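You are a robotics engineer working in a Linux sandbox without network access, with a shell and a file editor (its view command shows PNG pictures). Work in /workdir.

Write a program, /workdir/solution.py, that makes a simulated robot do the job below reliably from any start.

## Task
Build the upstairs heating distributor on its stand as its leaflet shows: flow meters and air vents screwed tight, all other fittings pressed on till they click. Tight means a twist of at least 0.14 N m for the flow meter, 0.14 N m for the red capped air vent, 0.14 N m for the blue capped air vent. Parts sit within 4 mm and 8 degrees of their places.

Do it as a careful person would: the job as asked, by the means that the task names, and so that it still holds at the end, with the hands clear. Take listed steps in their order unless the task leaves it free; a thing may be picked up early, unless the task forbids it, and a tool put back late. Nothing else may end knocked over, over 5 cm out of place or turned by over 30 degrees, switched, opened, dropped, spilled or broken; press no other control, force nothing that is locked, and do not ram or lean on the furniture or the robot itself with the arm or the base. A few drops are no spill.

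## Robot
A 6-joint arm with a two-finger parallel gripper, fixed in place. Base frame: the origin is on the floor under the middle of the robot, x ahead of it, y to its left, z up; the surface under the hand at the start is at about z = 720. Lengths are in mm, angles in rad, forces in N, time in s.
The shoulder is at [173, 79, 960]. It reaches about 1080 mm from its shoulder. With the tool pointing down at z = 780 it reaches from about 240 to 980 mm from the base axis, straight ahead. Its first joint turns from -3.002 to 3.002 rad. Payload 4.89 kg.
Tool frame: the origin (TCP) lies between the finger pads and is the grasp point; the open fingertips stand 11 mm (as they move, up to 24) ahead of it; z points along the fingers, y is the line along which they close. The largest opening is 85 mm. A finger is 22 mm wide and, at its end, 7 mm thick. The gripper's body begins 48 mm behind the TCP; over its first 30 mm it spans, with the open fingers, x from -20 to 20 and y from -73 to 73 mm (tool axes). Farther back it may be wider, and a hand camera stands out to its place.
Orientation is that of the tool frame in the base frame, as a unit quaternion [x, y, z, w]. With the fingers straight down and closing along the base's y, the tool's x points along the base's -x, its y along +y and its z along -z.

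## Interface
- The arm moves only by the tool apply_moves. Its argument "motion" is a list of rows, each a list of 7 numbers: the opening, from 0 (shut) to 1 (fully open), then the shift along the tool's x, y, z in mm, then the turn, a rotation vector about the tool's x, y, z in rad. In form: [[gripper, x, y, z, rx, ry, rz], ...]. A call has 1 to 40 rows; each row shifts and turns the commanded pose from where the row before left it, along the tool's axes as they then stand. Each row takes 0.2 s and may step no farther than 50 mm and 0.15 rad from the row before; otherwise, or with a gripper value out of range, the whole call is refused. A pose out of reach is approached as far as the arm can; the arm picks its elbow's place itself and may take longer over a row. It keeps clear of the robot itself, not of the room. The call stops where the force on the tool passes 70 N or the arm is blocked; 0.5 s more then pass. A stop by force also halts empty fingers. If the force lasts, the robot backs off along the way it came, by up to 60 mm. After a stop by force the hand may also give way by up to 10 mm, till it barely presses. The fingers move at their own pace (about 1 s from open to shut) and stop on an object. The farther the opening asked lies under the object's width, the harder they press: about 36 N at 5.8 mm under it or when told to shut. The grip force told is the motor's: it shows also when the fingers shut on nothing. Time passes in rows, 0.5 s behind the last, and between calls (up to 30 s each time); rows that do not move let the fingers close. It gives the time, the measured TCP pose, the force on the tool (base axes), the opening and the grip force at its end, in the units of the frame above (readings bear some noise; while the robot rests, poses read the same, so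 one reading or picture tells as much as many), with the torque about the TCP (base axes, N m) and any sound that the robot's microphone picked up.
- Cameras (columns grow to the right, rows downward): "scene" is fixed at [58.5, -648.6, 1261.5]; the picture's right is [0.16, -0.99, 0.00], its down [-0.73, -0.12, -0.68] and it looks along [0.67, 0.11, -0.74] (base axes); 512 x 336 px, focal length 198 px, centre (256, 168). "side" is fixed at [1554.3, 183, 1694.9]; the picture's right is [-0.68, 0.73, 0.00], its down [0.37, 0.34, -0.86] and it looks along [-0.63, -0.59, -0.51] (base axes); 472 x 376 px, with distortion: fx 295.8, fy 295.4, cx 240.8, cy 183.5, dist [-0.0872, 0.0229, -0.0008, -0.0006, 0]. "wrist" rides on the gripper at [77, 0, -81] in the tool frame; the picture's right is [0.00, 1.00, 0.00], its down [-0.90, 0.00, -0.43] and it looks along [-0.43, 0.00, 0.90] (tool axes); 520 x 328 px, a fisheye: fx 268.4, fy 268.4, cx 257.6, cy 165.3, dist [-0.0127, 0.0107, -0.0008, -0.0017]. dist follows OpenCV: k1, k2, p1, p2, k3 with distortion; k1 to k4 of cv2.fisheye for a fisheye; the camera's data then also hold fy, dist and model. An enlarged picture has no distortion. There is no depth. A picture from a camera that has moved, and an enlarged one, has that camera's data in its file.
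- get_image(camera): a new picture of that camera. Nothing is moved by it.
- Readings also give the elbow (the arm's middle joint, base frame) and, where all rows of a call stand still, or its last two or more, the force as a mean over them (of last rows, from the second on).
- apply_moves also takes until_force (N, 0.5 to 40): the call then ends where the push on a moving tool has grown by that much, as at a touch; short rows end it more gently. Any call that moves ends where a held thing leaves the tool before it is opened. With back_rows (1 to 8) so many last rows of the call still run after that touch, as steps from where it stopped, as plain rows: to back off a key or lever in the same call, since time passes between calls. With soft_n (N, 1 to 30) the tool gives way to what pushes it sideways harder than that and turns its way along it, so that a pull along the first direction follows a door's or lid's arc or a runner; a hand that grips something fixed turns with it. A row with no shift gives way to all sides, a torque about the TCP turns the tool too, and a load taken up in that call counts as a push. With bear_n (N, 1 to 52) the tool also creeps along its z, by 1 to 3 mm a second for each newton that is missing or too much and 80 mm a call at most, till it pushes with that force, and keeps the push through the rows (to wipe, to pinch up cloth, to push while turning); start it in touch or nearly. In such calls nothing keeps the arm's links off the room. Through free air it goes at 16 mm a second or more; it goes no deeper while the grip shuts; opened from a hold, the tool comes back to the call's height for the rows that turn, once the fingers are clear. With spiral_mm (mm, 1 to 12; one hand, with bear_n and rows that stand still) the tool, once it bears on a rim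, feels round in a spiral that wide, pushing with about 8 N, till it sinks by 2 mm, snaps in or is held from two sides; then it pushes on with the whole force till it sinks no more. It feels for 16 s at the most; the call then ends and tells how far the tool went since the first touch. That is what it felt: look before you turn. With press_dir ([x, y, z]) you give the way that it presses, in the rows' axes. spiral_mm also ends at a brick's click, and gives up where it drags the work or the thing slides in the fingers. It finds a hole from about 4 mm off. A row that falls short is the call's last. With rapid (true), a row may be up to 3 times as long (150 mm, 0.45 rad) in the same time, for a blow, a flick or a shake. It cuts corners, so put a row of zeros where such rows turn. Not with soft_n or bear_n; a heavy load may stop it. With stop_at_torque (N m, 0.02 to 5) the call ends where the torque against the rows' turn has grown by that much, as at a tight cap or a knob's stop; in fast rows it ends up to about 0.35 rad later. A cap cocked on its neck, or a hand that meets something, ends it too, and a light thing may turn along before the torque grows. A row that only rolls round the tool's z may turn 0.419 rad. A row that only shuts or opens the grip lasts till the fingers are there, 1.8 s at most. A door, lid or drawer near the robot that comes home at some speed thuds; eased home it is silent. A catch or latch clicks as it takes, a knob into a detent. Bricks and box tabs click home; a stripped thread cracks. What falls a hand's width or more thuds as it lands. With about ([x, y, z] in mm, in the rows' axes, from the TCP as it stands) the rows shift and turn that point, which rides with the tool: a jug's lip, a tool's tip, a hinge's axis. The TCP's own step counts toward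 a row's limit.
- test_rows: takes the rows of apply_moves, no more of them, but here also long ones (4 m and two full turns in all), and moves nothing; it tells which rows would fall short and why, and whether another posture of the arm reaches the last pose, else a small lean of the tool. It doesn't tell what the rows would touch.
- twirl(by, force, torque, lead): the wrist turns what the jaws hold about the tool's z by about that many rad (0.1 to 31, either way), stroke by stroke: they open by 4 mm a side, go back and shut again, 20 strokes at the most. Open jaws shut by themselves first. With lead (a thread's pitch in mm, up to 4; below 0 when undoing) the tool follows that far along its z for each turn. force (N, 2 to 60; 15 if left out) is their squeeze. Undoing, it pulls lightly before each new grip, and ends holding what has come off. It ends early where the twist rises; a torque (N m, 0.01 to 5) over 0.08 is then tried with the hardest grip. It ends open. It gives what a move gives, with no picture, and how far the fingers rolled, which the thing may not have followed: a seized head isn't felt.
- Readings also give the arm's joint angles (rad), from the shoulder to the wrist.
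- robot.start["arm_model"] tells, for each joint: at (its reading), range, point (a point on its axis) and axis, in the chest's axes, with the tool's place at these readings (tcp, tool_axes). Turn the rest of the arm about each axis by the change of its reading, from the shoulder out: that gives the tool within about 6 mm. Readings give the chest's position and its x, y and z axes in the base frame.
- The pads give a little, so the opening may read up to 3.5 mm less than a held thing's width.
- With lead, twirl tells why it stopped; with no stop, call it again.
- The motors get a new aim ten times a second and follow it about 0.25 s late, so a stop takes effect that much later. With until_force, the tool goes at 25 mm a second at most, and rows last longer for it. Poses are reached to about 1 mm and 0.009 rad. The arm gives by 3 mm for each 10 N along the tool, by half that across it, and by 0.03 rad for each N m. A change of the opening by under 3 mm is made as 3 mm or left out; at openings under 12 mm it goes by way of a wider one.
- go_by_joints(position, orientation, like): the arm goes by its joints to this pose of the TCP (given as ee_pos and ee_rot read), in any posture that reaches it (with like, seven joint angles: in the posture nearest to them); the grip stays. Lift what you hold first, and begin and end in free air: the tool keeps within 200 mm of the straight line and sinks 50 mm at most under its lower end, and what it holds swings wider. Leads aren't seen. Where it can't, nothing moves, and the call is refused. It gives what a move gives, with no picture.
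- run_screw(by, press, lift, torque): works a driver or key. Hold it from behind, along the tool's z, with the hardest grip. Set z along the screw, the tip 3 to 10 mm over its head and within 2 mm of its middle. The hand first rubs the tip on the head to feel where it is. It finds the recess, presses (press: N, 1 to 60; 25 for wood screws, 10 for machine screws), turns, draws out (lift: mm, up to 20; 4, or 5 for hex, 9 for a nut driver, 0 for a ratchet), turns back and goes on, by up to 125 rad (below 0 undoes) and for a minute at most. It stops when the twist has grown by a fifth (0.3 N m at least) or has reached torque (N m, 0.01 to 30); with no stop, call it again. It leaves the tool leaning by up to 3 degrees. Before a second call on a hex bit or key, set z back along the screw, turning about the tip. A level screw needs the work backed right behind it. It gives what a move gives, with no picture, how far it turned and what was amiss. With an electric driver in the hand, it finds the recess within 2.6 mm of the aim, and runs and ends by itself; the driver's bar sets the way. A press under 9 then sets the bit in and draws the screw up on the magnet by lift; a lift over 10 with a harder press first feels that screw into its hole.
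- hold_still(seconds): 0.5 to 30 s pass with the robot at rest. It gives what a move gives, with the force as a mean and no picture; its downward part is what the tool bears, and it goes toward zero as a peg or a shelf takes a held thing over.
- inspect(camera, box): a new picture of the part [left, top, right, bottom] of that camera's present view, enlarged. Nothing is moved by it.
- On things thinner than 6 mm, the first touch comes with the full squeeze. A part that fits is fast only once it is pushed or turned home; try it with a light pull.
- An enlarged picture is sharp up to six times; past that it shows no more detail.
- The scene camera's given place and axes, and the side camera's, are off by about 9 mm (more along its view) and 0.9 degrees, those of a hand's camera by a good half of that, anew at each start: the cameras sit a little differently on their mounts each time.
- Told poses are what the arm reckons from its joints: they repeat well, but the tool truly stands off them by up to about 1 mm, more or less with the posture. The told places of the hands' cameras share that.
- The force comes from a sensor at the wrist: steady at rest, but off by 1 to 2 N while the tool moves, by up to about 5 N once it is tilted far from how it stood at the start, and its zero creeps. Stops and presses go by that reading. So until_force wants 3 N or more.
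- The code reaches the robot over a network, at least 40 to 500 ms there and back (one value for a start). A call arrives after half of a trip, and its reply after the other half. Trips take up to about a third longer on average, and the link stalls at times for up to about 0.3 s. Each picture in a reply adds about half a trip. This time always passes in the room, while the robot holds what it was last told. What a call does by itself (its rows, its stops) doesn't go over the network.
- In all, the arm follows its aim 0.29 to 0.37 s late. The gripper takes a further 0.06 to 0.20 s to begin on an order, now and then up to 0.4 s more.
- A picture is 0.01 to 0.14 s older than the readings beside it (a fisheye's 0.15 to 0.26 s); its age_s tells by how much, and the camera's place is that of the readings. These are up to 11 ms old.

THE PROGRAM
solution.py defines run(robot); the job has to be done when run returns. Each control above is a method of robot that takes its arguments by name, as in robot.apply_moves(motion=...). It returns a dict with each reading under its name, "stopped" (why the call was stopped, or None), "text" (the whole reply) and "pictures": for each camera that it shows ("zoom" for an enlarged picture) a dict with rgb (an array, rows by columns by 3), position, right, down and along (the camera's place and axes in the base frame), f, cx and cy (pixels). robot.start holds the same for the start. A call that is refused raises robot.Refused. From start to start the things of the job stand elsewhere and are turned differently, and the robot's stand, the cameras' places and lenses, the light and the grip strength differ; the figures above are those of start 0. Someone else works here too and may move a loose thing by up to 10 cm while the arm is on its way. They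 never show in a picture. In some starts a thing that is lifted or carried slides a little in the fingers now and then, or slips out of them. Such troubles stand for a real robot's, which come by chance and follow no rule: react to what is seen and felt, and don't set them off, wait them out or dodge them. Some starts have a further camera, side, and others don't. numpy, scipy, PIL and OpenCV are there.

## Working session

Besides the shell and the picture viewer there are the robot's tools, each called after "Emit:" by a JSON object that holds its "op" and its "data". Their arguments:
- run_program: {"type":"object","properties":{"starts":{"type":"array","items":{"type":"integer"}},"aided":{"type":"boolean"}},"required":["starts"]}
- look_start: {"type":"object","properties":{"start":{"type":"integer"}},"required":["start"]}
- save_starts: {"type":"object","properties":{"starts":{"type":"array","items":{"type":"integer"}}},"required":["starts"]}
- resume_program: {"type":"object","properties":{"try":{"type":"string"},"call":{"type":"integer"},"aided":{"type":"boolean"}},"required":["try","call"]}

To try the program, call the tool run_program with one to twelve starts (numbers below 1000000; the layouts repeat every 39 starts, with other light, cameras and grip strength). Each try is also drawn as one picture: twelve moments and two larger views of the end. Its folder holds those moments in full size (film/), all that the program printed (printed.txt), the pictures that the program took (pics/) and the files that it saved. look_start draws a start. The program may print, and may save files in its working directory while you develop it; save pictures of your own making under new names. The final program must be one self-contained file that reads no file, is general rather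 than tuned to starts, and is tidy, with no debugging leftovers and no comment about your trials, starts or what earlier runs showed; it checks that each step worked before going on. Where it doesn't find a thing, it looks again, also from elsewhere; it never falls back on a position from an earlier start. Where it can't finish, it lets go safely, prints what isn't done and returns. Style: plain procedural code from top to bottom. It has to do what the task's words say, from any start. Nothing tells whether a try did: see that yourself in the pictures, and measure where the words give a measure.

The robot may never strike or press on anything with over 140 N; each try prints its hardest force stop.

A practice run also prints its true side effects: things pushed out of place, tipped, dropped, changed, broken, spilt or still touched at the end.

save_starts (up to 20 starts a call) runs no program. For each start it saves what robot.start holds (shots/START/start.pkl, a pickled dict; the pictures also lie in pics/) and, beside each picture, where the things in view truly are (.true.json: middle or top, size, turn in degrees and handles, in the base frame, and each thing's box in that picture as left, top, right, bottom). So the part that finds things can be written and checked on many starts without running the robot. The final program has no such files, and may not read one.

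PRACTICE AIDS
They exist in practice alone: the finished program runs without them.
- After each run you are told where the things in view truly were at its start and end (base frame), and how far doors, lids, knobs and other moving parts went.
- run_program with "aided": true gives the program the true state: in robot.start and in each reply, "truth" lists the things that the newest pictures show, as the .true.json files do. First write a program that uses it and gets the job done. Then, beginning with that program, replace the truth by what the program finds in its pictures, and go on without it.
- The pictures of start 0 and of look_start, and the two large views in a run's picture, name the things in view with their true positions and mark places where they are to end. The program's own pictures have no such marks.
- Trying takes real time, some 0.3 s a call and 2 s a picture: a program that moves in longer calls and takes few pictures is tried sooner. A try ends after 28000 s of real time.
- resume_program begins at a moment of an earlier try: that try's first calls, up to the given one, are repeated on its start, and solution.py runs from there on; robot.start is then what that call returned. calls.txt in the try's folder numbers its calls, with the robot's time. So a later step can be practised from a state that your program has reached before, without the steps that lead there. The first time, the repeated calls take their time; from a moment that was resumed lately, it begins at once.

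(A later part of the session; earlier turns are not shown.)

```bash
cd /workdir && cat src/d_motion.py src/e_plan.py
```

```text
# -------------------------------------------------------------------------------------------------------- motion

def note(reply, aim=None):
    """Keeps a reply's readings, and the pose that the next rows start from. Raises if the load is gone."""
    S.reply, S.width = reply, reply['width']
    S.heard += ' '.join(line for line in reply['text'].splitlines() if line.startswith('heard'))
    S.tool = frame(*reply['ee_pos'])
    S.tool[:3, :3] = Rotation.from_quat(reply['ee_rot']).as_matrix()
    S.aim = S.tool.copy()
    if aim is not None and not reply['stopped']:
        S.aim[:3, :3] = S.tool[:3, :3] @ Rotation.from_rotvec(turn_between(S.tool, aim).clip(-.007, .007)).as_matrix()
        S.aim[:3, 3] += (aim - S.tool)[:3, 3].clip(-.7, .7)
    if S.held and (S.width < S.opening + 2.5 or 'left the tool' in (reply['stopped'] or '')):
        part, S.held = S.held, None
        part.pose, part.last_seen = None, S.tool[:3, 3]
        raise RuntimeError(f'the {part.kind} left the fingers')


def follow(poses, **options):
    """Moves the tool through the poses and tells whether something stopped it."""
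    for first in range(0, len(poses), 40):
        batch = poses[first:first + 40]
        steps = inv(np.concatenate([[S.aim], batch[:-1]])) @ batch
        turns = Rotation.from_matrix(steps[:, :3, :3]).as_rotvec()
        rows = np.c_[np.full(len(batch), S.opening / 85), steps[:, :3, 3], turns]
        note(S.robot.apply_moves(motion=rows.tolist(), **options), None if 'bear_n' in options else batch[-1])
        if S.reply['stopped'] or hindered():
            return True
    return False


def hindered():
    """Whether the arm's links met something in the last call, or its reach ended."""
    return any(sign in S.reply['text'] for sign in ('leant on', 'blocked', 'out of reach'))


def move_freely(poses):
    """Follows a way through free air. If something is in it, the arm goes back along it a little and raises."""
    way = np.concatenate([[S.aim], poses])
    if follow(poses) or norm((S.tool - poses[-1])[:3, 3]) > 6:
        reached = norm((way - S.tool)[:, :3] * (100, 100, 100, 1), axis=(1, 2)).argmin()
        follow(in_steps(posture_of(np.concatenate([[S.aim], way[:max(reached, 1)][::-1][:4]])), 47, .14))
        raise RuntimeError('something was in the way of the arm')


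def grip(opening):
    S.opening = min(opening, 85)
    follow(S.aim[None])


def sweep(goal):
    """Goes directly to a pose, where nothing can be in the way."""
    move_freely(in_steps(posture_of(np.array([S.aim, goal])), 47, .14))


def travel(goal):
    """Goes to a pose on a way that is clear of all that is mapped; gently if it carries something."""
    S.heading_for = goal
    map_room()
    load = placed(S.hold, load_points(S.held.kind)) if S.held else None
    chain = route(S.aim, goal, max(S.width, S.opening), load)
    if chain is None:
        raise RuntimeError('there is no clear way for the arm')
    move_freely(in_steps(chain, 24 if S.held else 47, .14))


def way_up(tools):
    """The steepest direction along the faces of the pads."""
    closing = tools[..., :3, 1]
    return unit(UP - closing * closing[..., 2:])


def backed_off(tools, distance):
    poses = tools + np.zeros(np.shape(distance) + (1, 1))
    poses[..., :3, 3] += np.asarray(distance)[..., None] * way_up(tools)
    return poses


def back_off(distance):
    """Rises along the faces of the pads, gently at first, as far as the arm reaches."""
    poses = backed_off(S.aim, np.r_[3, 9, np.arange(20, distance - 5, 20), distance])
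    reached = np.logical_and.accumulate(span_of(posture_of(poses)) < 815)
    if reached[0] and follow(poses[reached]) and S.reply['stopped']:
        raise RuntimeError('the hand could not rise')


def height_over(goal):
    return (S.tool - goal)[:3, 3] @ way_up(goal)


def lower(goal, force, careful, beyond=0.):
    """Lowers the tool to a pose and beyond, the last part slowly, till the force grows. Tells how far above it ends."""
    above = (S.aim - goal)[:3, 3] @ way_up(goal)
    heights = np.r_[np.arange(above - 5, careful, -8), np.arange(min(careful, above - 1.5), -beyond, -1.5), -beyond]
    stopped = follow(backed_off(goal, heights), until_force=force)
    if hindered():
        raise RuntimeError('the arm could not go down')
    S.aim = backed_off(goal, height_over(goal) if stopped else -beyond)
    return height_over(goal)


def aiming(eye, target, heading):
    """The tool pose that puts the camera at an eye, looking at a target, with the picture's top toward a heading."""
    along, heading = np.broadcast_arrays(unit(target - eye), frame(yaw=heading)[..., :3, 0])
    right = unit(np.cross(along, heading))
    pose = frame(np.zeros(along.shape[:-1]))
    pose[..., :3, :] = np.stack([right, np.cross(along, right), along, eye + 0 * along], -1)
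    return pose @ inv(LENS)


def picture(half):
    """An enlarged picture of the middle of the wrist camera's view, once the arm has settled."""
    time.sleep(.5)
    box = [258 - half, max(165 - half, 0), 258 + half, min(165 + half, 328)]
    return new_view(S.robot.inspect(camera='wrist', box=box)['pictures']['zoom'])


def view_from(eye, target, heading, half):
    """A view from high over the table; the eye moves toward the robot or away from it as far as the arm needs."""
    inward = unit((SHOULDER - eye) * (1, 1, 0))
    eyes = eye + np.array(sorted(range(-200, 700, 10), key=abs))[:, None, None] * inward
    postures = posture_of(aiming(eyes, target, heading + np.array([0, .2, -.2])).reshape(-1, 4, 4))
    postures[:, 0] = postures[:, 0].clip(*HEADINGS)
    sweep(tool_at(postures[np.argmax(within_reach(postures) & (span_of(postures) < 797))]))
    return picture(half)


def viewpoint(point, distance, like, slant):
    """The best tool pose to see a point from a distance, at about a slant and turned about like another, or None."""
    slants, sides, headings = np.meshgrid(np.array([0, 13, 25, 38, 50]) * DEG, *[np.arange(16) * np.pi / 8] * 2)
    ways = frame(yaw=sides.ravel(), pitch=slants.ravel())[:, :3, 2]
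    tools = aiming(point + distance * ways, point, headings.ravel())
    sight = point + np.linspace(45, distance, 30)[:, None, None] * ways
    cost = (abs(slants.ravel() / DEG - slant) / 15 + Rotation.from_matrix((inv(like) @ tools)[:, :3, :3]).magnitude()
            + .3 * abs(posture_of(tools)[:, 5] - posture_of(like)[5]) + 4 * (1 - ramp(room_at(sight).min(0), 0, 25)))
    gaps = clearance(tools, 85)
    cost += 4 * (1 - ramp(gaps, 8, 30)) + 99 * (gaps < 8) + ramp(span_of(posture_of(tools)), 770, 813)
    cost += 2 * shunned(tools)
    return tools[cost.argmin()] if cost.min() < 99 else None


def look_at(point, distance, half, like=None, slant=25):
    """A close view of a point, from farther off if the hand has no room."""
    S.opening = 85
    map_room()
    for farther in (0, 60, 120, 200):
        tool = viewpoint(point, distance + farther, S.aim if like is None else like, slant)
        if tool is not None:
            travel(tool)
            view = picture(half)
            bare = bare_table(view, S.grid) & S.table & (S.clutter < 70)
            S.clutter[bare], S.bare[bare] = 0, True
            return view
    raise RuntimeError('the camera gets no close view')


# ------------------------------------------------------------------------------------------------------ planning

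# Where the pads can take each family: the pinch's pose (it closes along its y), its width, the spins about the
# part's axis that it allows, how far the fingertips may go past it, and what it costs. Parts go on by a free one.
ALL_ROUND, BOTH_WAYS = np.arange(24) * 15 * DEG, np.array([0, np.pi])
PINCHES = {
    'bar': [(frame(-35, 0, 16), 32, BOTH_WAYS, (4, 12), 0), (frame(-50, 0, 16, roll=np.pi / 2), 32, BOTH_WAYS, (4,), 3)]
           + [(frame(-50, 0, 16, roll=side * roll * DEG), 46, BOTH_WAYS, (5, 9, 13), 3 + (roll - 45) ** 2 / 14)
              for side in (1, -1) for roll in (37, 45, 51, 57, 63)],
    'clip': [(frame(z=14), 55, BOTH_WAYS, (2, 6, 10), 0), (frame(z=18, yaw=np.pi / 2), 20, BOTH_WAYS, (3, 7), 3)],
    'vent': [(frame(z=25), 30, ALL_ROUND, (2, 6, 12), 0), (frame(z=25, roll=np.pi / 2), 50, BOTH_WAYS, (2, 7), 3)],
    'meter': [(frame(z=21), 26, ALL_ROUND, (1,), 0), (frame(z=21), 26, ALL_ROUND, (6,), -1),
              (frame(z=29, roll=np.pi / 2), 58, BOTH_WAYS, (2, 7), 3)],
    'actuator': [(frame(z=29), 40, ALL_ROUND, (2, 7, 12), 0),
                 (frame(z=25.75, roll=np.pi / 2), 51.5, BOTH_WAYS, (4, 10), 3)],
    'handle': [(frame(z=15), 54, BOTH_WAYS, (-2, 2, 7), 0), (frame(z=9, yaw=np.pi / 2), 19, BOTH_WAYS, (1, 5), 0),
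               (frame(z=8, roll=np.pi / 2), 16, BOTH_WAYS, (2, 6), 3)],
    'dial': [(frame(z=21), 37.5, ALL_ROUND, (2, 8), 0), (frame(z=14, roll=np.pi / 2), 28, BOTH_WAYS, (2, 8), 3)],
}
SCREWED = ('vent', 'meter')
STANDOFF = 60
STROKE = np.arange(-15, 166, 15)        # how far a stroke has pushed a fitting; it starts a little short of it


def access_cost(tools, width, spare):
    """What it costs to come down to each pose with the fingers open by some spare, and to leave again."""
    gaps = clearance(tools, width)
    for height in (0, 15, 35, STANDOFF):
        alive = gaps > -1
        if alive.any():
            gaps[alive] = np.minimum(gaps[alive], clearance(backed_off(tools[alive], height), width + spare))
    lean = np.arccos(-tools[:, 2, 2].clip(-1, 1)) / (45 * DEG)
    stretch = ramp(span_of(posture_of(tools)), 760, 813)
    cost = 6 * (1 - ramp(gaps, 0, 12)) ** 2 + 25 * (gaps < 1.5) + lean ** 2 + 2 * stretch ** 2 + 3 * shunned(tools)
    return np.where(gaps > -1, cost, np.inf)


def pinches_for(kind, pose):
    """The ways to take a part from above at a pose, whatever lies round it.

    Each has the tool's pose in the part's axes as it comes down, and as it holds. The two differ where a bar that
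    is free to roll is met aslant, to spare the arm's reach, and then squares itself between the pads.
    """
    grasps, bar = [], family(kind) == 'bar'
    slant = 20 if rolled(pose) else 10 if pose[2, 3] < TOP + 22 else 0
    for pinch, width, spins, depths, extra in PINCHES[family(kind)]:
        leans = np.arange(-slant, slant + 1, 5) * DEG if bar and width == 32 else [0]
        swings = BOTH_WAYS if bar and extra else np.arange(-24, 24) * 7.5 * DEG     # straight between a bar's ports
        spin, swing, depth, lean = (a.ravel() for a in np.meshgrid(spins, swings, depths, leans))
        pads = pinch @ frame(yaw=spin) if bar else frame(yaw=spin) @ pinch
        hand = frame(pitch=swing) @ DOWN @ frame(z=depth - finger_reach(width))
        poses, holds = pads @ frame(roll=lean) @ hand, pads @ hand
        tools = pose @ poses
        tilt = abs(tools[:, 2, 1])
        costs = extra + .25 * (max(depths) - depth) + 25 * tilt ** 2 + 10 * abs(lean) + 30 * lean ** 2
        usable = (tools[:, 2, 2] < -np.cos(65 * DEG)) & (tilt < (.72 if bar else .55))
        grasps += [SimpleNamespace(pose=poses[i], held=holds[i], width=width, across=width + 30 * abs(lean[i]),
                                   free=not extra, swing=abs(swing[i]), cost=costs[i]) for i in np.flatnonzero(usable)]
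    return grasps


def grasps_of(part):
    """The ways to take a part where it is, the cheapest first; none if it lies under something."""
    points = placed(part.pose, (load_points(part.kind) + MIDDLE[part.kind] / 4) / 1.25)
    if family(part.kind) != 'bar' and S.heights[cells_of(points)].max() > points[:, 2].max() - TOP + 15:
        return []
    grasps = pinches_for(part.kind, part.pose)
    for width in {grasp.across for grasp in grasps}:
        alike = [grasp for grasp in grasps if grasp.across == width]
        tools = part.pose @ np.array([grasp.pose for grasp in alike])
        for grasp, wide, narrow in zip(alike, access_cost(tools, width, 16), access_cost(tools, width, 9) + 1.5):
            grasp.cost, grasp.spare = grasp.cost + min(wide, narrow), 16 if wide < narrow else 9
    return sorted((grasp for grasp in grasps if grasp.cost < np.inf), key=lambda grasp: grasp.cost)


def free_spots(part):
    """Places of bare table with room round them, near a part and the stand, and what each costs."""
    site = gap_to(height_map(planned_solids(SEATS)) > 0) < 20
    points, gap = S.grid[::4, ::4], gap_to(~S.bare | site | (S.heights > 0))[::4, ::4]
    reach = distance_out(points)
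    cost = (norm(points - middle(part), axis=-1) / 250 + norm(points - S.stand[:3, 3], axis=-1) / 400
            + 8 * (1 - ramp(gap, 20, 80)) ** 2 + ((reach - 780).clip(0) / 60) ** 2 + ((480 - reach).clip(0) / 60) ** 2)
    cost[gap < 32] = np.inf
    spots = []
    while len(spots) < 16 and cost.min() < np.inf:
        spot = points.reshape(-1, 3)[cost.argmin()]
        spots.append((*spot[:2], cost.min()))
        cost[norm(points - spot, axis=-1) < 55] = np.inf
    return np.reshape(spots, (-1, 3))


def next_pitches(kind, pose):
    """The pitch at which a fitting is let go to bring it nearer to upright, and the pitch at which it then settles.

    Where it lies too flat for the hand to make a whole quarter turn, it tips over the rest of the way.
    """
    settled = np.pi / 2 if pose[2, 2] < -.7 else 0
    return settled + (18 * DEG if settled or (kind == 'clip' and pose[2, 2] < .9) else 0), settled


def onward_cost(kind, goals):
    """What it costs at each of several poses, alike but for place and turn, to take a part for its next move."""
    after, most = resting(kind, 0, 0, 0, next_pitches(kind, goals[0])[0]), 1 if goals[0, 2, 2] > .9 else 61
    costs = [np.full(len(goals), 40.)]
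    for grasp in sorted(pinches_for(kind, goals[0]), key=lambda grasp: grasp.cost):
        ends = np.array([goals[0], after]) @ grasp.pose
        lean = np.arccos(-ends[1, 2, 2].clip(-1, 1))
        if len(costs) <= 16 and grasp.free and lean < most * DEG and off_table(ends, grasp.width + 12).all():
            costs.append(access_cost(goals @ grasp.pose, grasp.width, 12) + (lean / (45 * DEG)) ** 2)
    return np.min(costs, 0)


def cheapest(part, grasps, goals, goal_costs, final):
    """The cheapest move of a part to one of the goals by one of the grasps, or None."""
    best = None
    for grasp in grasps:
        bound = best.cost if best else np.inf
        tools = goals @ grasp.held
        hopeful = np.flatnonzero((grasp.cost + goal_costs < bound) & (tools[:, 2, 2] < -np.cos(65 * DEG)))
        if len(hopeful):
            rolls = abs(posture_of(tools[hopeful])[:, 5] - posture_of(part.pose @ grasp.pose)[5])
            costs = grasp.cost + goal_costs[hopeful] + access_cost(tools[hopeful], grasp.width, 9) + .15 * rolls
            if costs.min() < bound:
                goal = goals[hopeful[costs.argmin()]]
                best = SimpleNamespace(part=part, grasp=grasp, goal=goal, cost=costs.min(), final=final)
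    return best


def plan_righting(bar, grasps):
    """The move that brings a rolled bar nearer to upright, or None.

    It is put on the rests so that it sinks upright. Failing that, it is leant on their stops or propped in a free
    cradle, to be taken anew across its corners. A stance is its axis' y and z, its roll, and the roll it settles at.
    """
    on_rests = [(0, 16 + roll / 6, roll, 0) for roll in (0, 10, 20, 28, 35)] + [(-20, 22, 55, 63), (-20, 22, 65, 67)]
    stances = [*product(S.rests, on_rests), *product(map(seat_pose, STEPS[0]), [(0, 36, 45, 47), (0, 36, 52, 47)])]
    side, taken, goals, costs = np.sign(bar.pose[2, 1]), height_map(known_solids(bar)[len(STAND):]), [], []
    for (support, (y, z, *rolls)), half in product(stances, BOTH_WAYS):
        axis = support @ frame(yaw=half) @ frame(0, side * y, z)
        put, settled = axis @ frame(roll=side * DEG * np.array(rolls)) @ frame(z=-16)
        under = cells_of(placed(put, load_points(bar.kind)))
        if taken[under].max() < support[2, 3] - TOP and S.clutter[under].max() <= 25:
            across = [grasp for grasp in pinches_for(bar.kind, settled) if grasp.width == 46]
            onward = access_cost(settled @ [grasp.pose for grasp in across], 46, 9) + [grasp.cost for grasp in across]
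            goals.append(put)
            costs.append(rolls[0] / 7 + (25 + min(*onward, 50) if rolled(settled) else 10))
    return cheapest(bar, grasps, np.reshape(goals, (-1, 4, 4)), np.array(costs), False)


def plan(part, seat=None):
    """A part's next move: onto a seat if it stands upright, else to a free spot, nearer to upright if possible."""
    map_room(part)
    kind, grasps, upright = family(part.kind), grasps_of(part), part.pose[2, 2] > .9
    if seat is not None and (upright or kind == 'bar'):
        spins = {'bar': [0], 'dial': [0], 'clip': BOTH_WAYS, 'handle': BOTH_WAYS}.get(kind, ALL_ROUND)
        most = 1 if kind in SCREWED else 46 if kind == 'bar' else 16
        fitting = [grasp for grasp in grasps if grasp.free and grasp.swing < most * DEG]
        move = cheapest(part, fitting, seat @ frame(yaw=spins), np.zeros(len(spins)), True)
        if move:
            return move
    if kind == 'bar':
        return plan_righting(part, grasps) if rolled(part.pose) else None
    spots = free_spots(part)
    if not len(spots) or not grasps:
        return None
    x, y, cost = np.repeat(spots, 12, 0).T
    yaw = np.tile(ALL_ROUND[::2], len(spots))
    pitches = next_pitches(part.kind, part.pose)
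    options = [(*[resting(part.kind, x, y, yaw, side * pitch) for pitch in pitches], 20 if pitches[1] else 10)
               for side in ((1, -1) if pitches[1] else (1,))]
    if not upright:
        level = placed(part.pose, CORNERS[part.kind])[:, 2].min()
        shifted = frame(x, y, TOP, yaw) @ frame(*-middle(part)[:2], -level) @ part.pose
        options.append((shifted, shifted, 38 if pitches[1] else 28))
    moves = []
    for goals, settled, extra in options:
        if not moves or min(move.cost for move in moves) > extra + cost.min():
            costs = extra + cost + onward_cost(part.kind, settled)
            moves += filter(None, [cheapest(part, grasps, goals, costs, False)])
    return min(moves, key=lambda move: move.cost, default=None)


def hemmed_in(part):
    """Whether a loose fitting will be hard to take once all that comes before its turn is on the stand."""
    turn = max(index for index, seat in enumerate(SEATS) if seat[0] == part.kind)
    planned = planned_solids(SEATS[:turn])
    if family(part.kind) == 'bar' or gap_to(height_map(planned) > 0)[cells_of(middle(part))] > 80:
        return False
    map_room(part, planned=planned)
    return not any(grasp.cost < (8 if part.pose[2, 2] > .9 else 5) for grasp in grasps_of(part))


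def lies_far(part):
    """Whether a loose fitting lies farther off than the hand reaches when it points straight down."""
    return family(part.kind) != 'bar' and distance_out(middle(part)) > 925


def plan_fetching(part):
    """The move that fetches a far fitting by hand, or None if the arm gets no good hold of it."""
    move = plan(part)
    return move if move and move.grasp.cost < 12 else None


def courses_of(part):
    """The ways to push a fitting: where it goes, where the pushing face looks, and how unsure that is.

    What lies on its round side rolls away from an oblique face: it goes about along its axis, or the way it rolls.
    """
    x, y, z = part.pose[:3, 2]
    if abs(z) > .7 or family(part.kind) in ('clip', 'handle'):
        return np.c_[ALL_ROUND, ALL_ROUND, 0 * ALL_ROUND]
    ways = [(veer, skew, (veer / 20) ** 2 + (skew / 9) ** 2) for veer in (0, 25, -25) for skew in range(-12, 13, 6)]
    ways += [(90, 90 + skew, (skew / 25) ** 2) for skew in range(-54, 55, 18)]
    return np.array([(np.arctan2(y, x) + half + course * DEG, np.arctan2(y, x) + half + facing * DEG, doubt)
                     for half in BOTH_WAYS for course, facing, doubt in ways])


def best_stroke(part, starts, ways, costs, width, load=None):
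    """The best of several strokes that push a fitting. Each has a start, a way and a cost for each length."""
    centre = middle(part)
    core = centre + .6 * np.r_[[np.zeros(3)], placed(part.pose, CORNERS[part.kind][::5]) - centre]
    core[:, 2] = core[:, 2].clip(level_under([centre])[0] + 8)
    best = SimpleNamespace(cost=np.inf)
    gaps = np.where(within_reach(posture_of(starts)) & (costs.min(1) < 60), 15., -99)
    for length, cost in zip(STROKE, costs.T):
        alive = np.flatnonzero(gaps > 1.5)
        if not len(alive):
            break
        tools, moved = frame(*((length - STROKE[0]) * ways[alive]).T) @ starts[alive], core + length * ways[alive, None]
        for poses in (tools, backed_off(tools, STANDOFF)):
            gaps[alive] = np.minimum(gaps[alive], clearance(poses, width, load))
        if length >= 30:
            room = np.minimum(room_at(moved).min(1), gap_to(~S.table)[cells_of(moved[:, 0])] - 10)
            gaps[alive[room < 3]] = -99
            totals = (cost[alive] + 6 * (1 - ramp(gaps[alive], 0, 12)) ** 2 + 8 * (1 - ramp(room, 5, 38)) ** 2
                      + 3 * shunned(starts[alive]) + length / 50 + np.where(gaps[alive] > 1.5, 0, np.inf))
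            if totals.min() < best.cost:
                index = alive[totals.argmin()]
                best = SimpleNamespace(cost=totals.min(), start=starts[index], way=ways[index], length=length)
    return best


def finger_stroke(part):
    """The best way to push a fitting with the shut fingertips to where it can be taken."""
    courses, centre = courses_of(part), middle(part)
    course, _, doubt = courses[abs(courses[:, 0] - courses[:, 1]) < 15 * DEG].T
    ways = frame(yaw=course)[:, :3, 0]
    behind = centre + ways * (((placed(part.pose, CORNERS[part.kind]) - centre) @ ways.T).min(0)[:, None] - 22)
    leans = [(0, 0), *product(np.arange(8) * np.pi / 4, (15 * DEG, 32 * DEG))]
    options = list(product(leans, np.arange(4) * np.pi / 2, (4, 15)))
    toward, lean, turn, height = np.array([(*lean, turn, height) for lean, turn, height in options]).T
    tips = frame(0, 0, height + 11 * np.sin(lean), toward, lean) @ frame(yaw=turn - toward)
    hands = tips @ DOWN @ frame(z=-finger_reach(0))
    starts = (frame(*behind[:, :2].T, level_under([centre])[0], course)[:, None] @ hands).reshape(-1, 4, 4)
    map_room()
    blocked = np.min([clearance(backed_off(starts, lift), 0) for lift in (0, 20, STANDOFF)], 0) < 1.5
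    map_room(part)
    ends = frame(*(ways[:, None] * STROKE[:, None]).reshape(-1, 3).T) @ part.pose
    onward = onward_cost(part.kind, ends).reshape(len(ways), 1, -1)
    costs = (onward + doubt[:, None, None] + (4 * lean ** 2 + height / 5)[:, None]).reshape(len(starts), -1)
    costs[blocked] = np.inf
    return best_stroke(part, starts, np.repeat(ways, len(hands), 0), costs, 0)


def bar_stroke(part, hold):
    """The best way to draw a fitting nearer with the side of a held bar, whose far end dips down behind it."""
    centre, corners, courses = middle(part), placed(part.pose, CORNERS[part.kind]), courses_of(part)
    courses = courses[np.cos(courses[:, 0] - np.arctan2(*(SHOULDER - centre)[1::-1])) > .25]
    options = product(courses, (1, -1), (-242, 174), np.array([6, 11, 16, 22]) * DEG, np.array([0, 10, 20, 30]) * DEG)
    course, facing, doubt, side, end, dip, lean = np.array([(*first, *rest) for first, *rest in options]).T
    ways, depths = frame(yaw=course)[:, :3, 0], frame(yaw=facing)[:, :3, 0] @ corners.T
    weights = np.exp(depths.min(1, keepdims=True) - depths)
    contact = weights @ corners[:, :2] / weights.sum(1, keepdims=True)
    gap = 12 + (corners[:, 2].max() - TOP) * np.tan(lean)
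    tip = frame(*contact.T, TOP, facing - side * np.pi / 2) @ frame(40 - 65 * dip, -side * gap, 3, 0, dip, -side * lean)
    bar = tip @ frame(y=-16 * side) @ frame(yaw=np.pi * (end < 0)) @ frame(-end)
    too_far = (distance_out(centre + ways[:, None] * STROKE[:, None]) - 945).clip(0)
    costs = (40 * dip ** 2 + 12 * lean ** 2 + doubt)[:, None] + too_far / 5
    return best_stroke(part, bar @ inv(hold), ways, costs, 32, placed(hold, load_points('return bar')))


def plan_raking(bar, part):
    """The best way to take a bar out of its cradles to draw a fitting nearer with it, or None."""
    map_room(bar)
    grasps = {(grasp.held[0, 2].round(2), grasp.held[1, 1].round()): grasp for grasp in grasps_of(bar)[::-1]
              if grasp.swing < 46 * DEG and grasp.cost < 8}
    map_room(bar, part)
    moves = [SimpleNamespace(part=bar, grasp=grasp, cost=grasp.cost + bar_stroke(part, inv(grasp.held)).cost)
             for grasp in grasps.values()]
    return min((move for move in moves if move.cost < np.inf), key=lambda move: move.cost, default=None)
```

```bash
cd /workdir && cat src/f_find.py src/g_work.py
```

```text
# ------------------------------------------------------------------------------------------------ finding things

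ON_SEAT = .25                           # the least match of a fitting that stands on its seat
SCANS = (0, 70, -70, 0, 130, -130)      # how far to one side the table is scanned for a part, one time after another


def rise():
    """Lifts the hand high over the table."""
    posture = posture_of(S.aim)
    posture[2] += max(0, TOP + 480 - S.aim[2, 3])
    posture[1] = min(posture[1], np.sqrt(800 ** 2 - posture[2] ** 2))
    sweep(tool_at(posture))


def find_stand():
    """Looks down for the stand, first where the hand is, then from over other parts of the table that it has seen."""
    facing, seen = np.arctan2(*(S.aim[:3, 3] - SHOULDER)[1::-1]), []
    for share, reach in ((.5, 600), (.25, 600), (.75, 600), (.5, 600), (.3, 800), (.7, 800), (.5, 800)):
        below, S.tint = frame(*SHOULDER[:2], TOP, facing), None
        view = view_from(*placed(below, [(560, 0, 600), (reach, 0, 0)]), facing + np.pi, 225)
        S.stand = spot_stand(view)
        if S.stand is not None:
            return
        plane = plane_under(view)
        x, y, _ = (plane[bare_table(view, plane)] - SHOULDER).T
        seen += list(np.arctan2(y, x)[abs(np.hypot(x, y) - 660) < 120])
        facing = np.quantile(seen or [facing], share)
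    raise RuntimeError('the stand is nowhere to be seen')


def scan(aside=0):
    """Two rows of overlapping views of the whole table, and some of the stand; from a little to one side if asked."""
    stations = [((x, -110, 500), (x, -110, 0), -90, 170) for x in range(-420, 481, 150)]
    stations += [((x, 170, 520), (x, 170, 0), 90, 190) for x in range(480, -421, -150)]
    stations += [((x, y, 440), (-20, -70, 20), heading, 135)
                 for x, y, heading in ((-150, -70, 90), (0, 60, 45), (150, -70, 0), (0, -200, 45), (-60, -40, 180))]
    yaw = np.arctan2(S.stand[1, 0], S.stand[0, 0])
    rise()
    return [view_from(*placed(S.stand, [np.add(eye, (aside, -aside, 0)), target]), yaw + heading * DEG, half)
            for eye, target, heading, half in stations]


def spot_missing(views, wary=False):
    """Gives poses to the missing parts that the views show, and takes their outlines off the map of clutter."""
    missing = [part for part in S.parts if part.pose is None]
    for part in missing:
        if family(part.kind) == 'bar':
            part.pose = spot_bar(part, views)
    strangers = spot_fittings(views, wary)
    for part in missing:
        if part.pose is not None:
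            near = (gap_to(height_map(solids_of(SHAPES[part.kind], part.pose)) > 0) < 12) & (S.clutter < 75)
            if family(part.kind) == 'bar':
                offsets = abs(placed(inv(levelled(part.pose)), S.grid)[..., :2] - (-35, 0))
                rests, near = ((offsets < size).all(-1) & (S.clutter < 75) for size in ((220, 45), (45, 40)))
                S.clutter[rests] = S.clutter[rests].clip(0, 20)
            S.clutter[near] = 0
            S.bare |= near & S.table
    without_specks = cv2.morphologyEx(S.clutter, cv2.MORPH_OPEN, np.ones((5, 5), np.uint8))
    S.clutter = np.where(S.clutter < 70, without_specks, S.clutter)
    return strangers


def survey():
    rise()
    find_stand()
    views = scan()
    if calibrate(views) > 1.5:
        raise RuntimeError('the views do not agree with each other')
    S.stand = fit([evidence(view, STAND, S.stand, [], 25) for view in views[-5:]], STAND, S.stand, 2, .1)[0]
    lay_grid()
    map_clutter(views)
    map_leaflets()
    S.refuted = 3 * spot_missing(views)
    map_other_work()
    S.rests = [bar.pose for bar in S.parts[:2] if bar.pose is not None]
    S.surveyed = True


def search(part):
    """Looks for a missing part: round the place where it was last seen, from several sides, then all over the table."""
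    if part.last_seen is not None:
        ground, views, part.last_seen = np.r_[part.last_seen[:2], TOP + 20], [], None
        for distance, slant, turn in ((380, 0, 0), (330, 25, 90), (300, 25, 90), (260, 38, 90)):
            views.append(look_at(ground, distance, 165, S.aim @ frame(yaw=turn * DEG), slant))
            if len(views) > 1:
                spot_missing(views, True)
            if part.pose is not None:
                return
        for seat in SEATS[2:]:
            if seat[0] == part.kind and not is_filled(seat) and norm((seat_pose(seat)[:3, 3] - ground)[:2]) < 40:
                pose, match = match_on_seat(part, seat_pose(seat), views)
                if match > ON_SEAT:
                    part.pose = pose
                    return
    if part.scans < len(SCANS):
        spot_missing(scan(SCANS[part.scans]))
        part.scans = part.scans + 1 if part.pose is None else 0


def refute(part):
    """Gives up what was believed about a part's pose. It will be looked for from there."""
    part.pose, part.last_seen = None, middle(part)
    S.refuted.append(part.last_seen)


def recheck(part, like):
    """Looks closely at a loose part and corrects its pose. Gives the view, or None if the part isn't there."""
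    rough, part.last_seen, bar = part.pose, middle(part), family(part.kind) == 'bar'
    view = look_at(placed(rough, [(0, 0, 34)])[0], 240, 165, like) if bar else look_at(middle(part), 200, 120, like)
    if bar:
        pose, match = fit_bar(part, rough, [view], (0, 1, 5))
        seen = match > .2
    elif part.last_seen[2] > TOP + 50:
        pose, match = match_on_seat(part, rough, [view])
        seen = match > ON_SEAT
    else:
        match = match_part(part.kind, placed(rough, [anchor_of(part.kind)])[0], [view], known_solids(part),
                           np.arccos(rough[2, 2].clip(-1, 1)))
        pose, seen = match.pose, match.trust > 2.4 and norm(middle(match) - middle(part)) < 45
    if not seen:
        refute(part)
        S.setbacks.append(view.tool)
        return None
    part.pose = along_needle(part.kind, pose, [view])
    return view


def confirm(part, views):
    """Refines a part's pose with a last view from over it. Raises if that doesn't show it."""
    shape = SHAPES[part.kind]
    if family(part.kind) == 'bar':
        pose = fit_bar(part, part.pose, views, (0, 1, 2, 4, 5))[0]
        match = fit_bar(part, pose, views[-1:], ())[1]
    else:
        patches = [evidence(view, shape, part.pose, known_solids(part), 15) for view in views]
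        pose = fit(patches, shape, part.pose, .7, .1)[0]
        match = quality(patches[-1:], shape, pose)[0]
    if match < -.15:
        raise RuntimeError(f'the {part.kind} is no longer where it was')
    part.pose = along_needle(part.kind, pose, views)


def measure_bar(bar, seat):
    """Measures the pose of a bar on the stand, and tells whether it lies right down in its cradles."""
    point = placed(seat, [(0, 0, 34)])[0]
    views = [look_at(point, 220, 150, S.stand @ frame(yaw=yaw) @ DOWN) for yaw in (np.pi / 2, -np.pi / 2)]
    bar.pose, match = fit_bar(bar, seat, views, (0, 1, 2, 4, 5))
    off = inv(seat) @ bar.pose
    if match < .2:
        bar.pose, bar.last_seen = None, point
    elif (abs(off[:3, 3]) < 4.5).all() and abs(off[2, 0]) < 2 * DEG:
        bar.pose = fit_bar(bar, seat, views, (0, 1, 5))[0]
        return True
    return False


# ------------------------------------------------------------------------------------------------------ handling

THREAD_PITCH, THREAD_TURN, TIGHT = 2, 18.5, .2      # mm, rad from the first bite to the stop, N m
SHIFTS = (0, 1.5, -1.5, 3, -3)                      # where a thing is tried that doesn't go in at once
RIM = 9.5                                           # a fitting that stops higher over its seat is on the stud's rim


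def take(move, view):
    """Comes down over a part, shuts the fingers on it and lifts it."""
    part, grasp = move.part, move.grasp
    S.opening, part.misses = grasp.across + grasp.spare, part.misses + 1
    travel(backed_off(part.pose @ grasp.pose, STANDOFF))
    confirm(part, [view, picture(165 if family(part.kind) == 'bar' else 130)])
    goal = part.pose @ grasp.pose
    if norm(turn_between(S.aim, goal)) > .4:
        raise RuntimeError(f'the {part.kind} is not turned as it seemed')
    sweep(backed_off(goal, STANDOFF - 10))
    if lower(goal, 7, 3) > 2.5:
        raise RuntimeError(f'a finger met something beside the {part.kind}')
    grip(grasp.width - 8)
    if not grasp.width - 4.5 < S.width < grasp.across + 2.5:
        grip(max(S.width + 8, grasp.across + grasp.spare))
        refute(part)
        raise RuntimeError(f'the fingers did not shut on the {part.kind} as they should')
    missed = (inv(S.tool) @ goal)[:3, 3]
    S.held, S.hold = part, frame(missed[0], 0, missed[2]) @ inv(grasp.held)
    back_off(STANDOFF)
    part.misses = 0


def let_go(pose):
    """Opens the fingers, leaves the load at a pose and rises."""
    S.held.pose, S.held = pose, None
    grip(S.width + 10)
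    back_off(STANDOFF)


def bring(goal):
    """Carries the load over a pose and tells where the tool has to go to put it there."""
    travel(backed_off(goal @ inv(S.hold), 45 if family(S.held.kind) == 'bar' else 30))
    S.heard = ''
    return goal @ inv(S.hold)


def set_down(pose):
    """Puts the load down on the table."""
    goal = bring(pose)
    if lower(goal, 4, 6, 5) > 7 and lower(goal, 8, 6, 5) > 7 and pose is not S.held.pose:
        S.clutter = np.maximum(S.clutter, height_map(solids_of(SHAPES[S.held.kind], pose)))
        raise RuntimeError(f'something lies where the {S.held.kind} was to go')
    let_go(pose)


def hop_down(goal, force, beyond, hop=7):
    """Lifts the load a little, moves it over a goal close by and lowers it there. Tells how far above it ends."""
    if height_over(goal) < 25:
        sweep(backed_off(goal, height_over(goal) + hop))
    return lower(goal, force, 12, beyond)


def feel_along(goal, way, rim):
    """Lowers the load gently, and while it stops on a rim, again a little to either side. Ends at the deepest goal."""
    heights = []
    for shift in SHIFTS:
        heights.append(hop_down(frame(*shift * way) @ goal, 10, 8))
        if heights[-1] < rim:
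            break
    deepest = frame(*SHIFTS[np.argmin(heights)] * way) @ goal
    if min(heights) < heights[-1]:
        hop_down(deepest, 10, 8)
    return deepest


def lay_in(bar):
    """Lowers a bar into its cradles, feeling along where a collar catches on one of them."""
    seat = next(seat_pose(seat) for seat in SEATS if seat[0] == bar.kind)
    feel_along(bring(seat), seat[:3, 0], 3.5)
    let_go(seat)
    bar.fitted = measure_bar(bar, seat)
    if not bar.fitted:
        raise RuntimeError(f'the {bar.kind} does not lie right in its cradles')


def push(part, stroke):
    """Pushes a fitting along the table. It then has to be found again."""
    travel(backed_off(stroke.start, STANDOFF))
    if lower(stroke.start, 6, 6) < 3:
        expected = frame(*stroke.length * stroke.way) @ part.pose
        S.clutter = np.maximum(S.clutter, height_map(solids_of(SHAPES[part.kind], expected)))
        part.pose, part.last_seen = None, middle(part) + stroke.length * stroke.way
        follow(frame(*np.outer(stroke.way, np.arange(3, stroke.length + 16, 3))) @ stroke.start, until_force=6)
        sweep(frame(*-8 * stroke.way) @ S.aim)
    back_off(STANDOFF)


def nudge(part):
    """Pushes a fitting with the shut fingertips to where it can be taken. Tells whether there was a way."""
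    part.misses = 0
    stroke = family(part.kind) != 'bar' and finger_stroke(part)
    if not stroke or stroke.cost == np.inf:
        return False
    grip(0)
    push(part, stroke)
    return True


def clicked():
    return max(S.heard.rfind('snap'), S.heard.rfind('click')) > S.heard.rfind('pop')


def find_stud(goal):
    """Lowers the load onto its stud, feeling round if it stops on the rim. Gives the tool's goal as it was felt."""
    if lower(goal, 10, 15, 3) < RIM or clicked():
        return goal
    follow(np.array([S.aim] * 3), bear_n=10, spiral_mm=5, press_dir=(-UP @ S.aim[:3, :3]).tolist())
    if height_over(goal) > RIM + 1 and not clicked():
        raise RuntimeError(f'the {S.held.kind} did not find its stud')
    return backed_off(S.tool, -height_over(goal))


def push_home(part, seat):
    """Pushes with the shut fingertips on the top of a fitting that sits on its seat."""
    top = placed(seat, [(0, 0, 16 if family(part.kind) == 'handle' else 2 * MIDDLE[part.kind][2])])[0]
    goal = frame(*top - S.aim[:3, 3]) @ S.aim @ frame(z=-finger_reach(0))
    grip(0)
    sweep(backed_off(goal, 20))
    lower(goal, 38, 8, 18)
    back_off(STANDOFF)


def press_on(part, seat):
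    """Presses the load onto its seat till it clicks; with the fingertips if it slides in the grip first.

    A clip has no stud to guide it: it is felt over its cradle, and pressed at several places along the bar.
    """
    clip, goal = part.kind == 'clip', bring(seat)
    goal = feel_along(goal, seat[:3, 1], 7.5) if clip else find_stud(goal)
    for shift in SHIFTS if clip else [0]:
        if not clicked():
            hop_down(frame(*shift * seat[:3, 0]) @ goal, 26, 11, 7 if clip else 3)
    if height_over(goal) > 7 and not clicked():
        raise RuntimeError(f'the {part.kind} does not go down on its seat')
    let_go(seat)
    if not clicked():
        push_home(part, seat)
    part.fitted = clicked()
    if not part.fitted:
        raise RuntimeError(f'the {part.kind} did not click')


def twirl(by):
    """Turns the fitting on its thread. Tells whether the twist has grown till it is tight."""
    note(S.robot.twirl(by=by, force=15, torque=TIGHT, lead=THREAD_PITCH * np.sign(by)))
    S.opening = S.width
    return 'torque asked for' in (S.reply['stopped'] or '')


def screw_on(part, seat):
    """Sets the load on its thread and turns it till it is tight. One that binds early is turned back off."""
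    goal, wide = find_stud(bring(seat)), S.width + 10
    S.held, part.pose, rolled = None, seat, 0
    for by in (3, 31, 31):
        tight = twirl(by)
        rolled += S.reply['fingers rolled']
        if tight:
            break
        S.opening = max(S.width, wide)
        height = goal[2, 3] + max(THREAD_TURN - rolled, 0) * THREAD_PITCH / (2 * np.pi)
        move_freely(np.array([S.aim, backed_off(S.aim, height - S.aim[2, 3])]))
    part.fitted = tight and rolled > .6 * THREAD_TURN
    if tight and not part.fitted:
        twirl(-rolled - 2)
        grip(wide)
    back_off(STANDOFF)
    if not part.fitted:
        raise RuntimeError(f'the {part.kind} did not screw down')


def carry_out(move, view):
    kind = family(move.part.kind)
    take(move, view)
    if not move.final:
        set_down(move.goal)
        if kind == 'bar':       # it rolls as it is let go
            move.part.pose, move.part.last_seen = None, middle(move.part)
    elif kind == 'bar':
        lay_in(move.part)
    elif kind in SCREWED:
        screw_on(move.part, move.goal)
    else:
        press_on(move.part, move.goal)


def move_part(part, seat, move):
    """Looks at a part, plans its move anew from what is seen, and makes it. Tells whether there was a way.

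    One that has escaped the fingers again and again is pushed elsewhere instead.
    """
    view = recheck(part, part.pose @ move.grasp.pose if move else None)
    if not view or (part.misses > 2 and nudge(part)):
        return True
    move = plan(part, seat)
    if move:
        carry_out(move, view)
    return bool(move)


def recover():
    """Gets the hand empty and clear after a setback.

    A bar that it holds goes on the stand, and a fitting back where it was; if that keeps failing, straight down.
    """
    back_off(STANDOFF)
    if hindered():          # the elbow rises as the hand comes up and in
        follow(in_steps(posture_of(S.aim) + np.outer((0, 1), (0, -60, 100, 0, 0, 0)), 47, .14))
    if S.held and S.upsets > 2:
        lower(backed_off(S.aim, TOP - S.aim[2, 3]), 5, 30)
        let_go(S.tool @ S.hold)
    elif S.held and family(S.held.kind) == 'bar' and abs(S.hold[1, 1]) > .9:
        lay_in(S.held)
    elif S.held:
        set_down(S.held.pose)
    S.upsets = 0


def mislaid():
    """The parts that have gone from where they were last seen and haven't been looked for yet."""
    return [part for part in S.parts if part.pose is None and part.last_seen is not None]


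def around(part, radius):
    """A loose part and the others within a radius of it, the nearest first."""
    parts = sorted(loose_parts(), key=lambda other: norm(middle(other) - middle(part)))
    return [other for other in parts if norm(middle(other) - middle(part)) < radius]


def make_room(part, radius):
    """Moves the nearest loose fitting round a part away. Tells whether there was one that could be moved."""
    for other in around(part, radius)[1:]:
        move = plan(other)
        if move and norm((move.goal - other.pose)[:2, 3]) > 45 and move_part(other, None, move):
            return True
    return False


def work_on(part, seat, move):
    """Makes a part's next move or, if the fingers can't get at it, makes way for that."""
    if not (move_part(part, seat, move) or make_room(part, 130) or any(map(nudge, around(part, 60)))):
        raise RuntimeError(f'the fingers find no way to the {part.kind}')


def advance(seat):
    """Does the next thing that it takes to fill a seat."""
    kind, pose = seat[0], seat_pose(seat)
    loose = [part for part in loose_parts() if part.kind == kind]
    if mislaid() or not loose:
        search((mislaid() + [part for part in S.parts if part.kind == kind and part.pose is None])[0])
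        return
    options = [(part, plan(part, pose)) for part in loose]
    part, move = min(options, key=lambda option: option[1].cost if option[1] else np.inf)
    work_on(part, pose, move)


def draw_in():
    """Does the next thing that it takes to get all fittings near, by hand or with the return bar as a rake."""
    bar = S.parts[1]
    if mislaid() or not bar.fitted:
        advance(SEATS[1])
        return
    far = sorted(filter(lies_far, loose_parts()), key=lambda part: distance_out(middle(part)))
    for part in far:
        move = plan_fetching(part)
        if move and move_part(part, None, move):
            return
    if not recheck(far[0], None) or plan_fetching(far[0]):
        return
    move = plan_raking(bar, far[0])
    if (move is None or move.cost > 12) and make_room(far[0], 170):
        return
    move = move or next(filter(None, (plan_raking(bar, part) for part in far[1:])), None)
    if move is None:
        raise RuntimeError(f'the {far[0].kind} is out of reach')
    bar.fitted = False
    view = recheck(bar, bar.pose @ move.grasp.pose)
    if view:
        take(move, view)
        for part in far:
            map_room(part)
            stroke = bar_stroke(part, S.hold)
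            if stroke.cost < max(move.cost + 2, 13):
                push(part, stroke)
        lay_in(bar)


def persist(action, done, attempts):
    """Repeats an action till it is done, recovering from each setback. Tells whether it got done."""
    for _ in range(attempts):
        try:
            if S.upsets:
                recover()
            if done():
                return True
            action()
        except (RuntimeError, S.robot.Refused) as setback:
            print(f'Setback: {setback}.')
            S.upsets += 1
            S.setbacks.append(S.heading_for)
    return done()


def clear_site():
    """Moves the loose fittings away that the distributor would hem in."""
    for part in loose_parts():
        persist(lambda: search(mislaid()[0]) if mislaid() else work_on(part, None, plan(part)),
                lambda: not mislaid() and (part.pose is None or not hemmed_in(part)), 6)


def fill_seat(seat):
    return persist(lambda: advance(seat), lambda: is_filled(seat), 14)


def assemble():
    """Goes through the leaflet's steps, and tells whether all got done. No step is begun before the last is whole."""
    for step in STEPS:
        clear_site()
        left_over = [seat for seat in step if not fill_seat(seat)]
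        if not all(map(fill_seat, left_over)):
            return False
        if step is STEPS[0]:
            persist(draw_in, lambda: S.parts[1].fitted and not mislaid() and not any(map(lies_far, loose_parts())), 32)
            if not fill_seat(SEATS[1]):
                return False
    return True


def run(robot):
    S.robot, S.held, S.opening, S.heard, S.upsets, S.setbacks = robot, None, 85, '', 0, []
    S.tint, S.mount_fix, S.refuted, S.surveyed = None, np.eye(4), [], False
    S.parts = [SimpleNamespace(kind=kind, pose=None, last_seen=None, fitted=False, misses=0, scans=0)
               for kind, _, _ in SEATS]
    note(robot.start)
    S.heading_for = S.tool
    done = persist(survey, lambda: S.surveyed, 3) and assemble()
    persist(rise, lambda: S.aim[2, 3] > TOP + 400, 5)
    if not done:
        print('Not done. Still to be put on:', ', '.join(part.kind for part in S.parts if not part.fitted))
```

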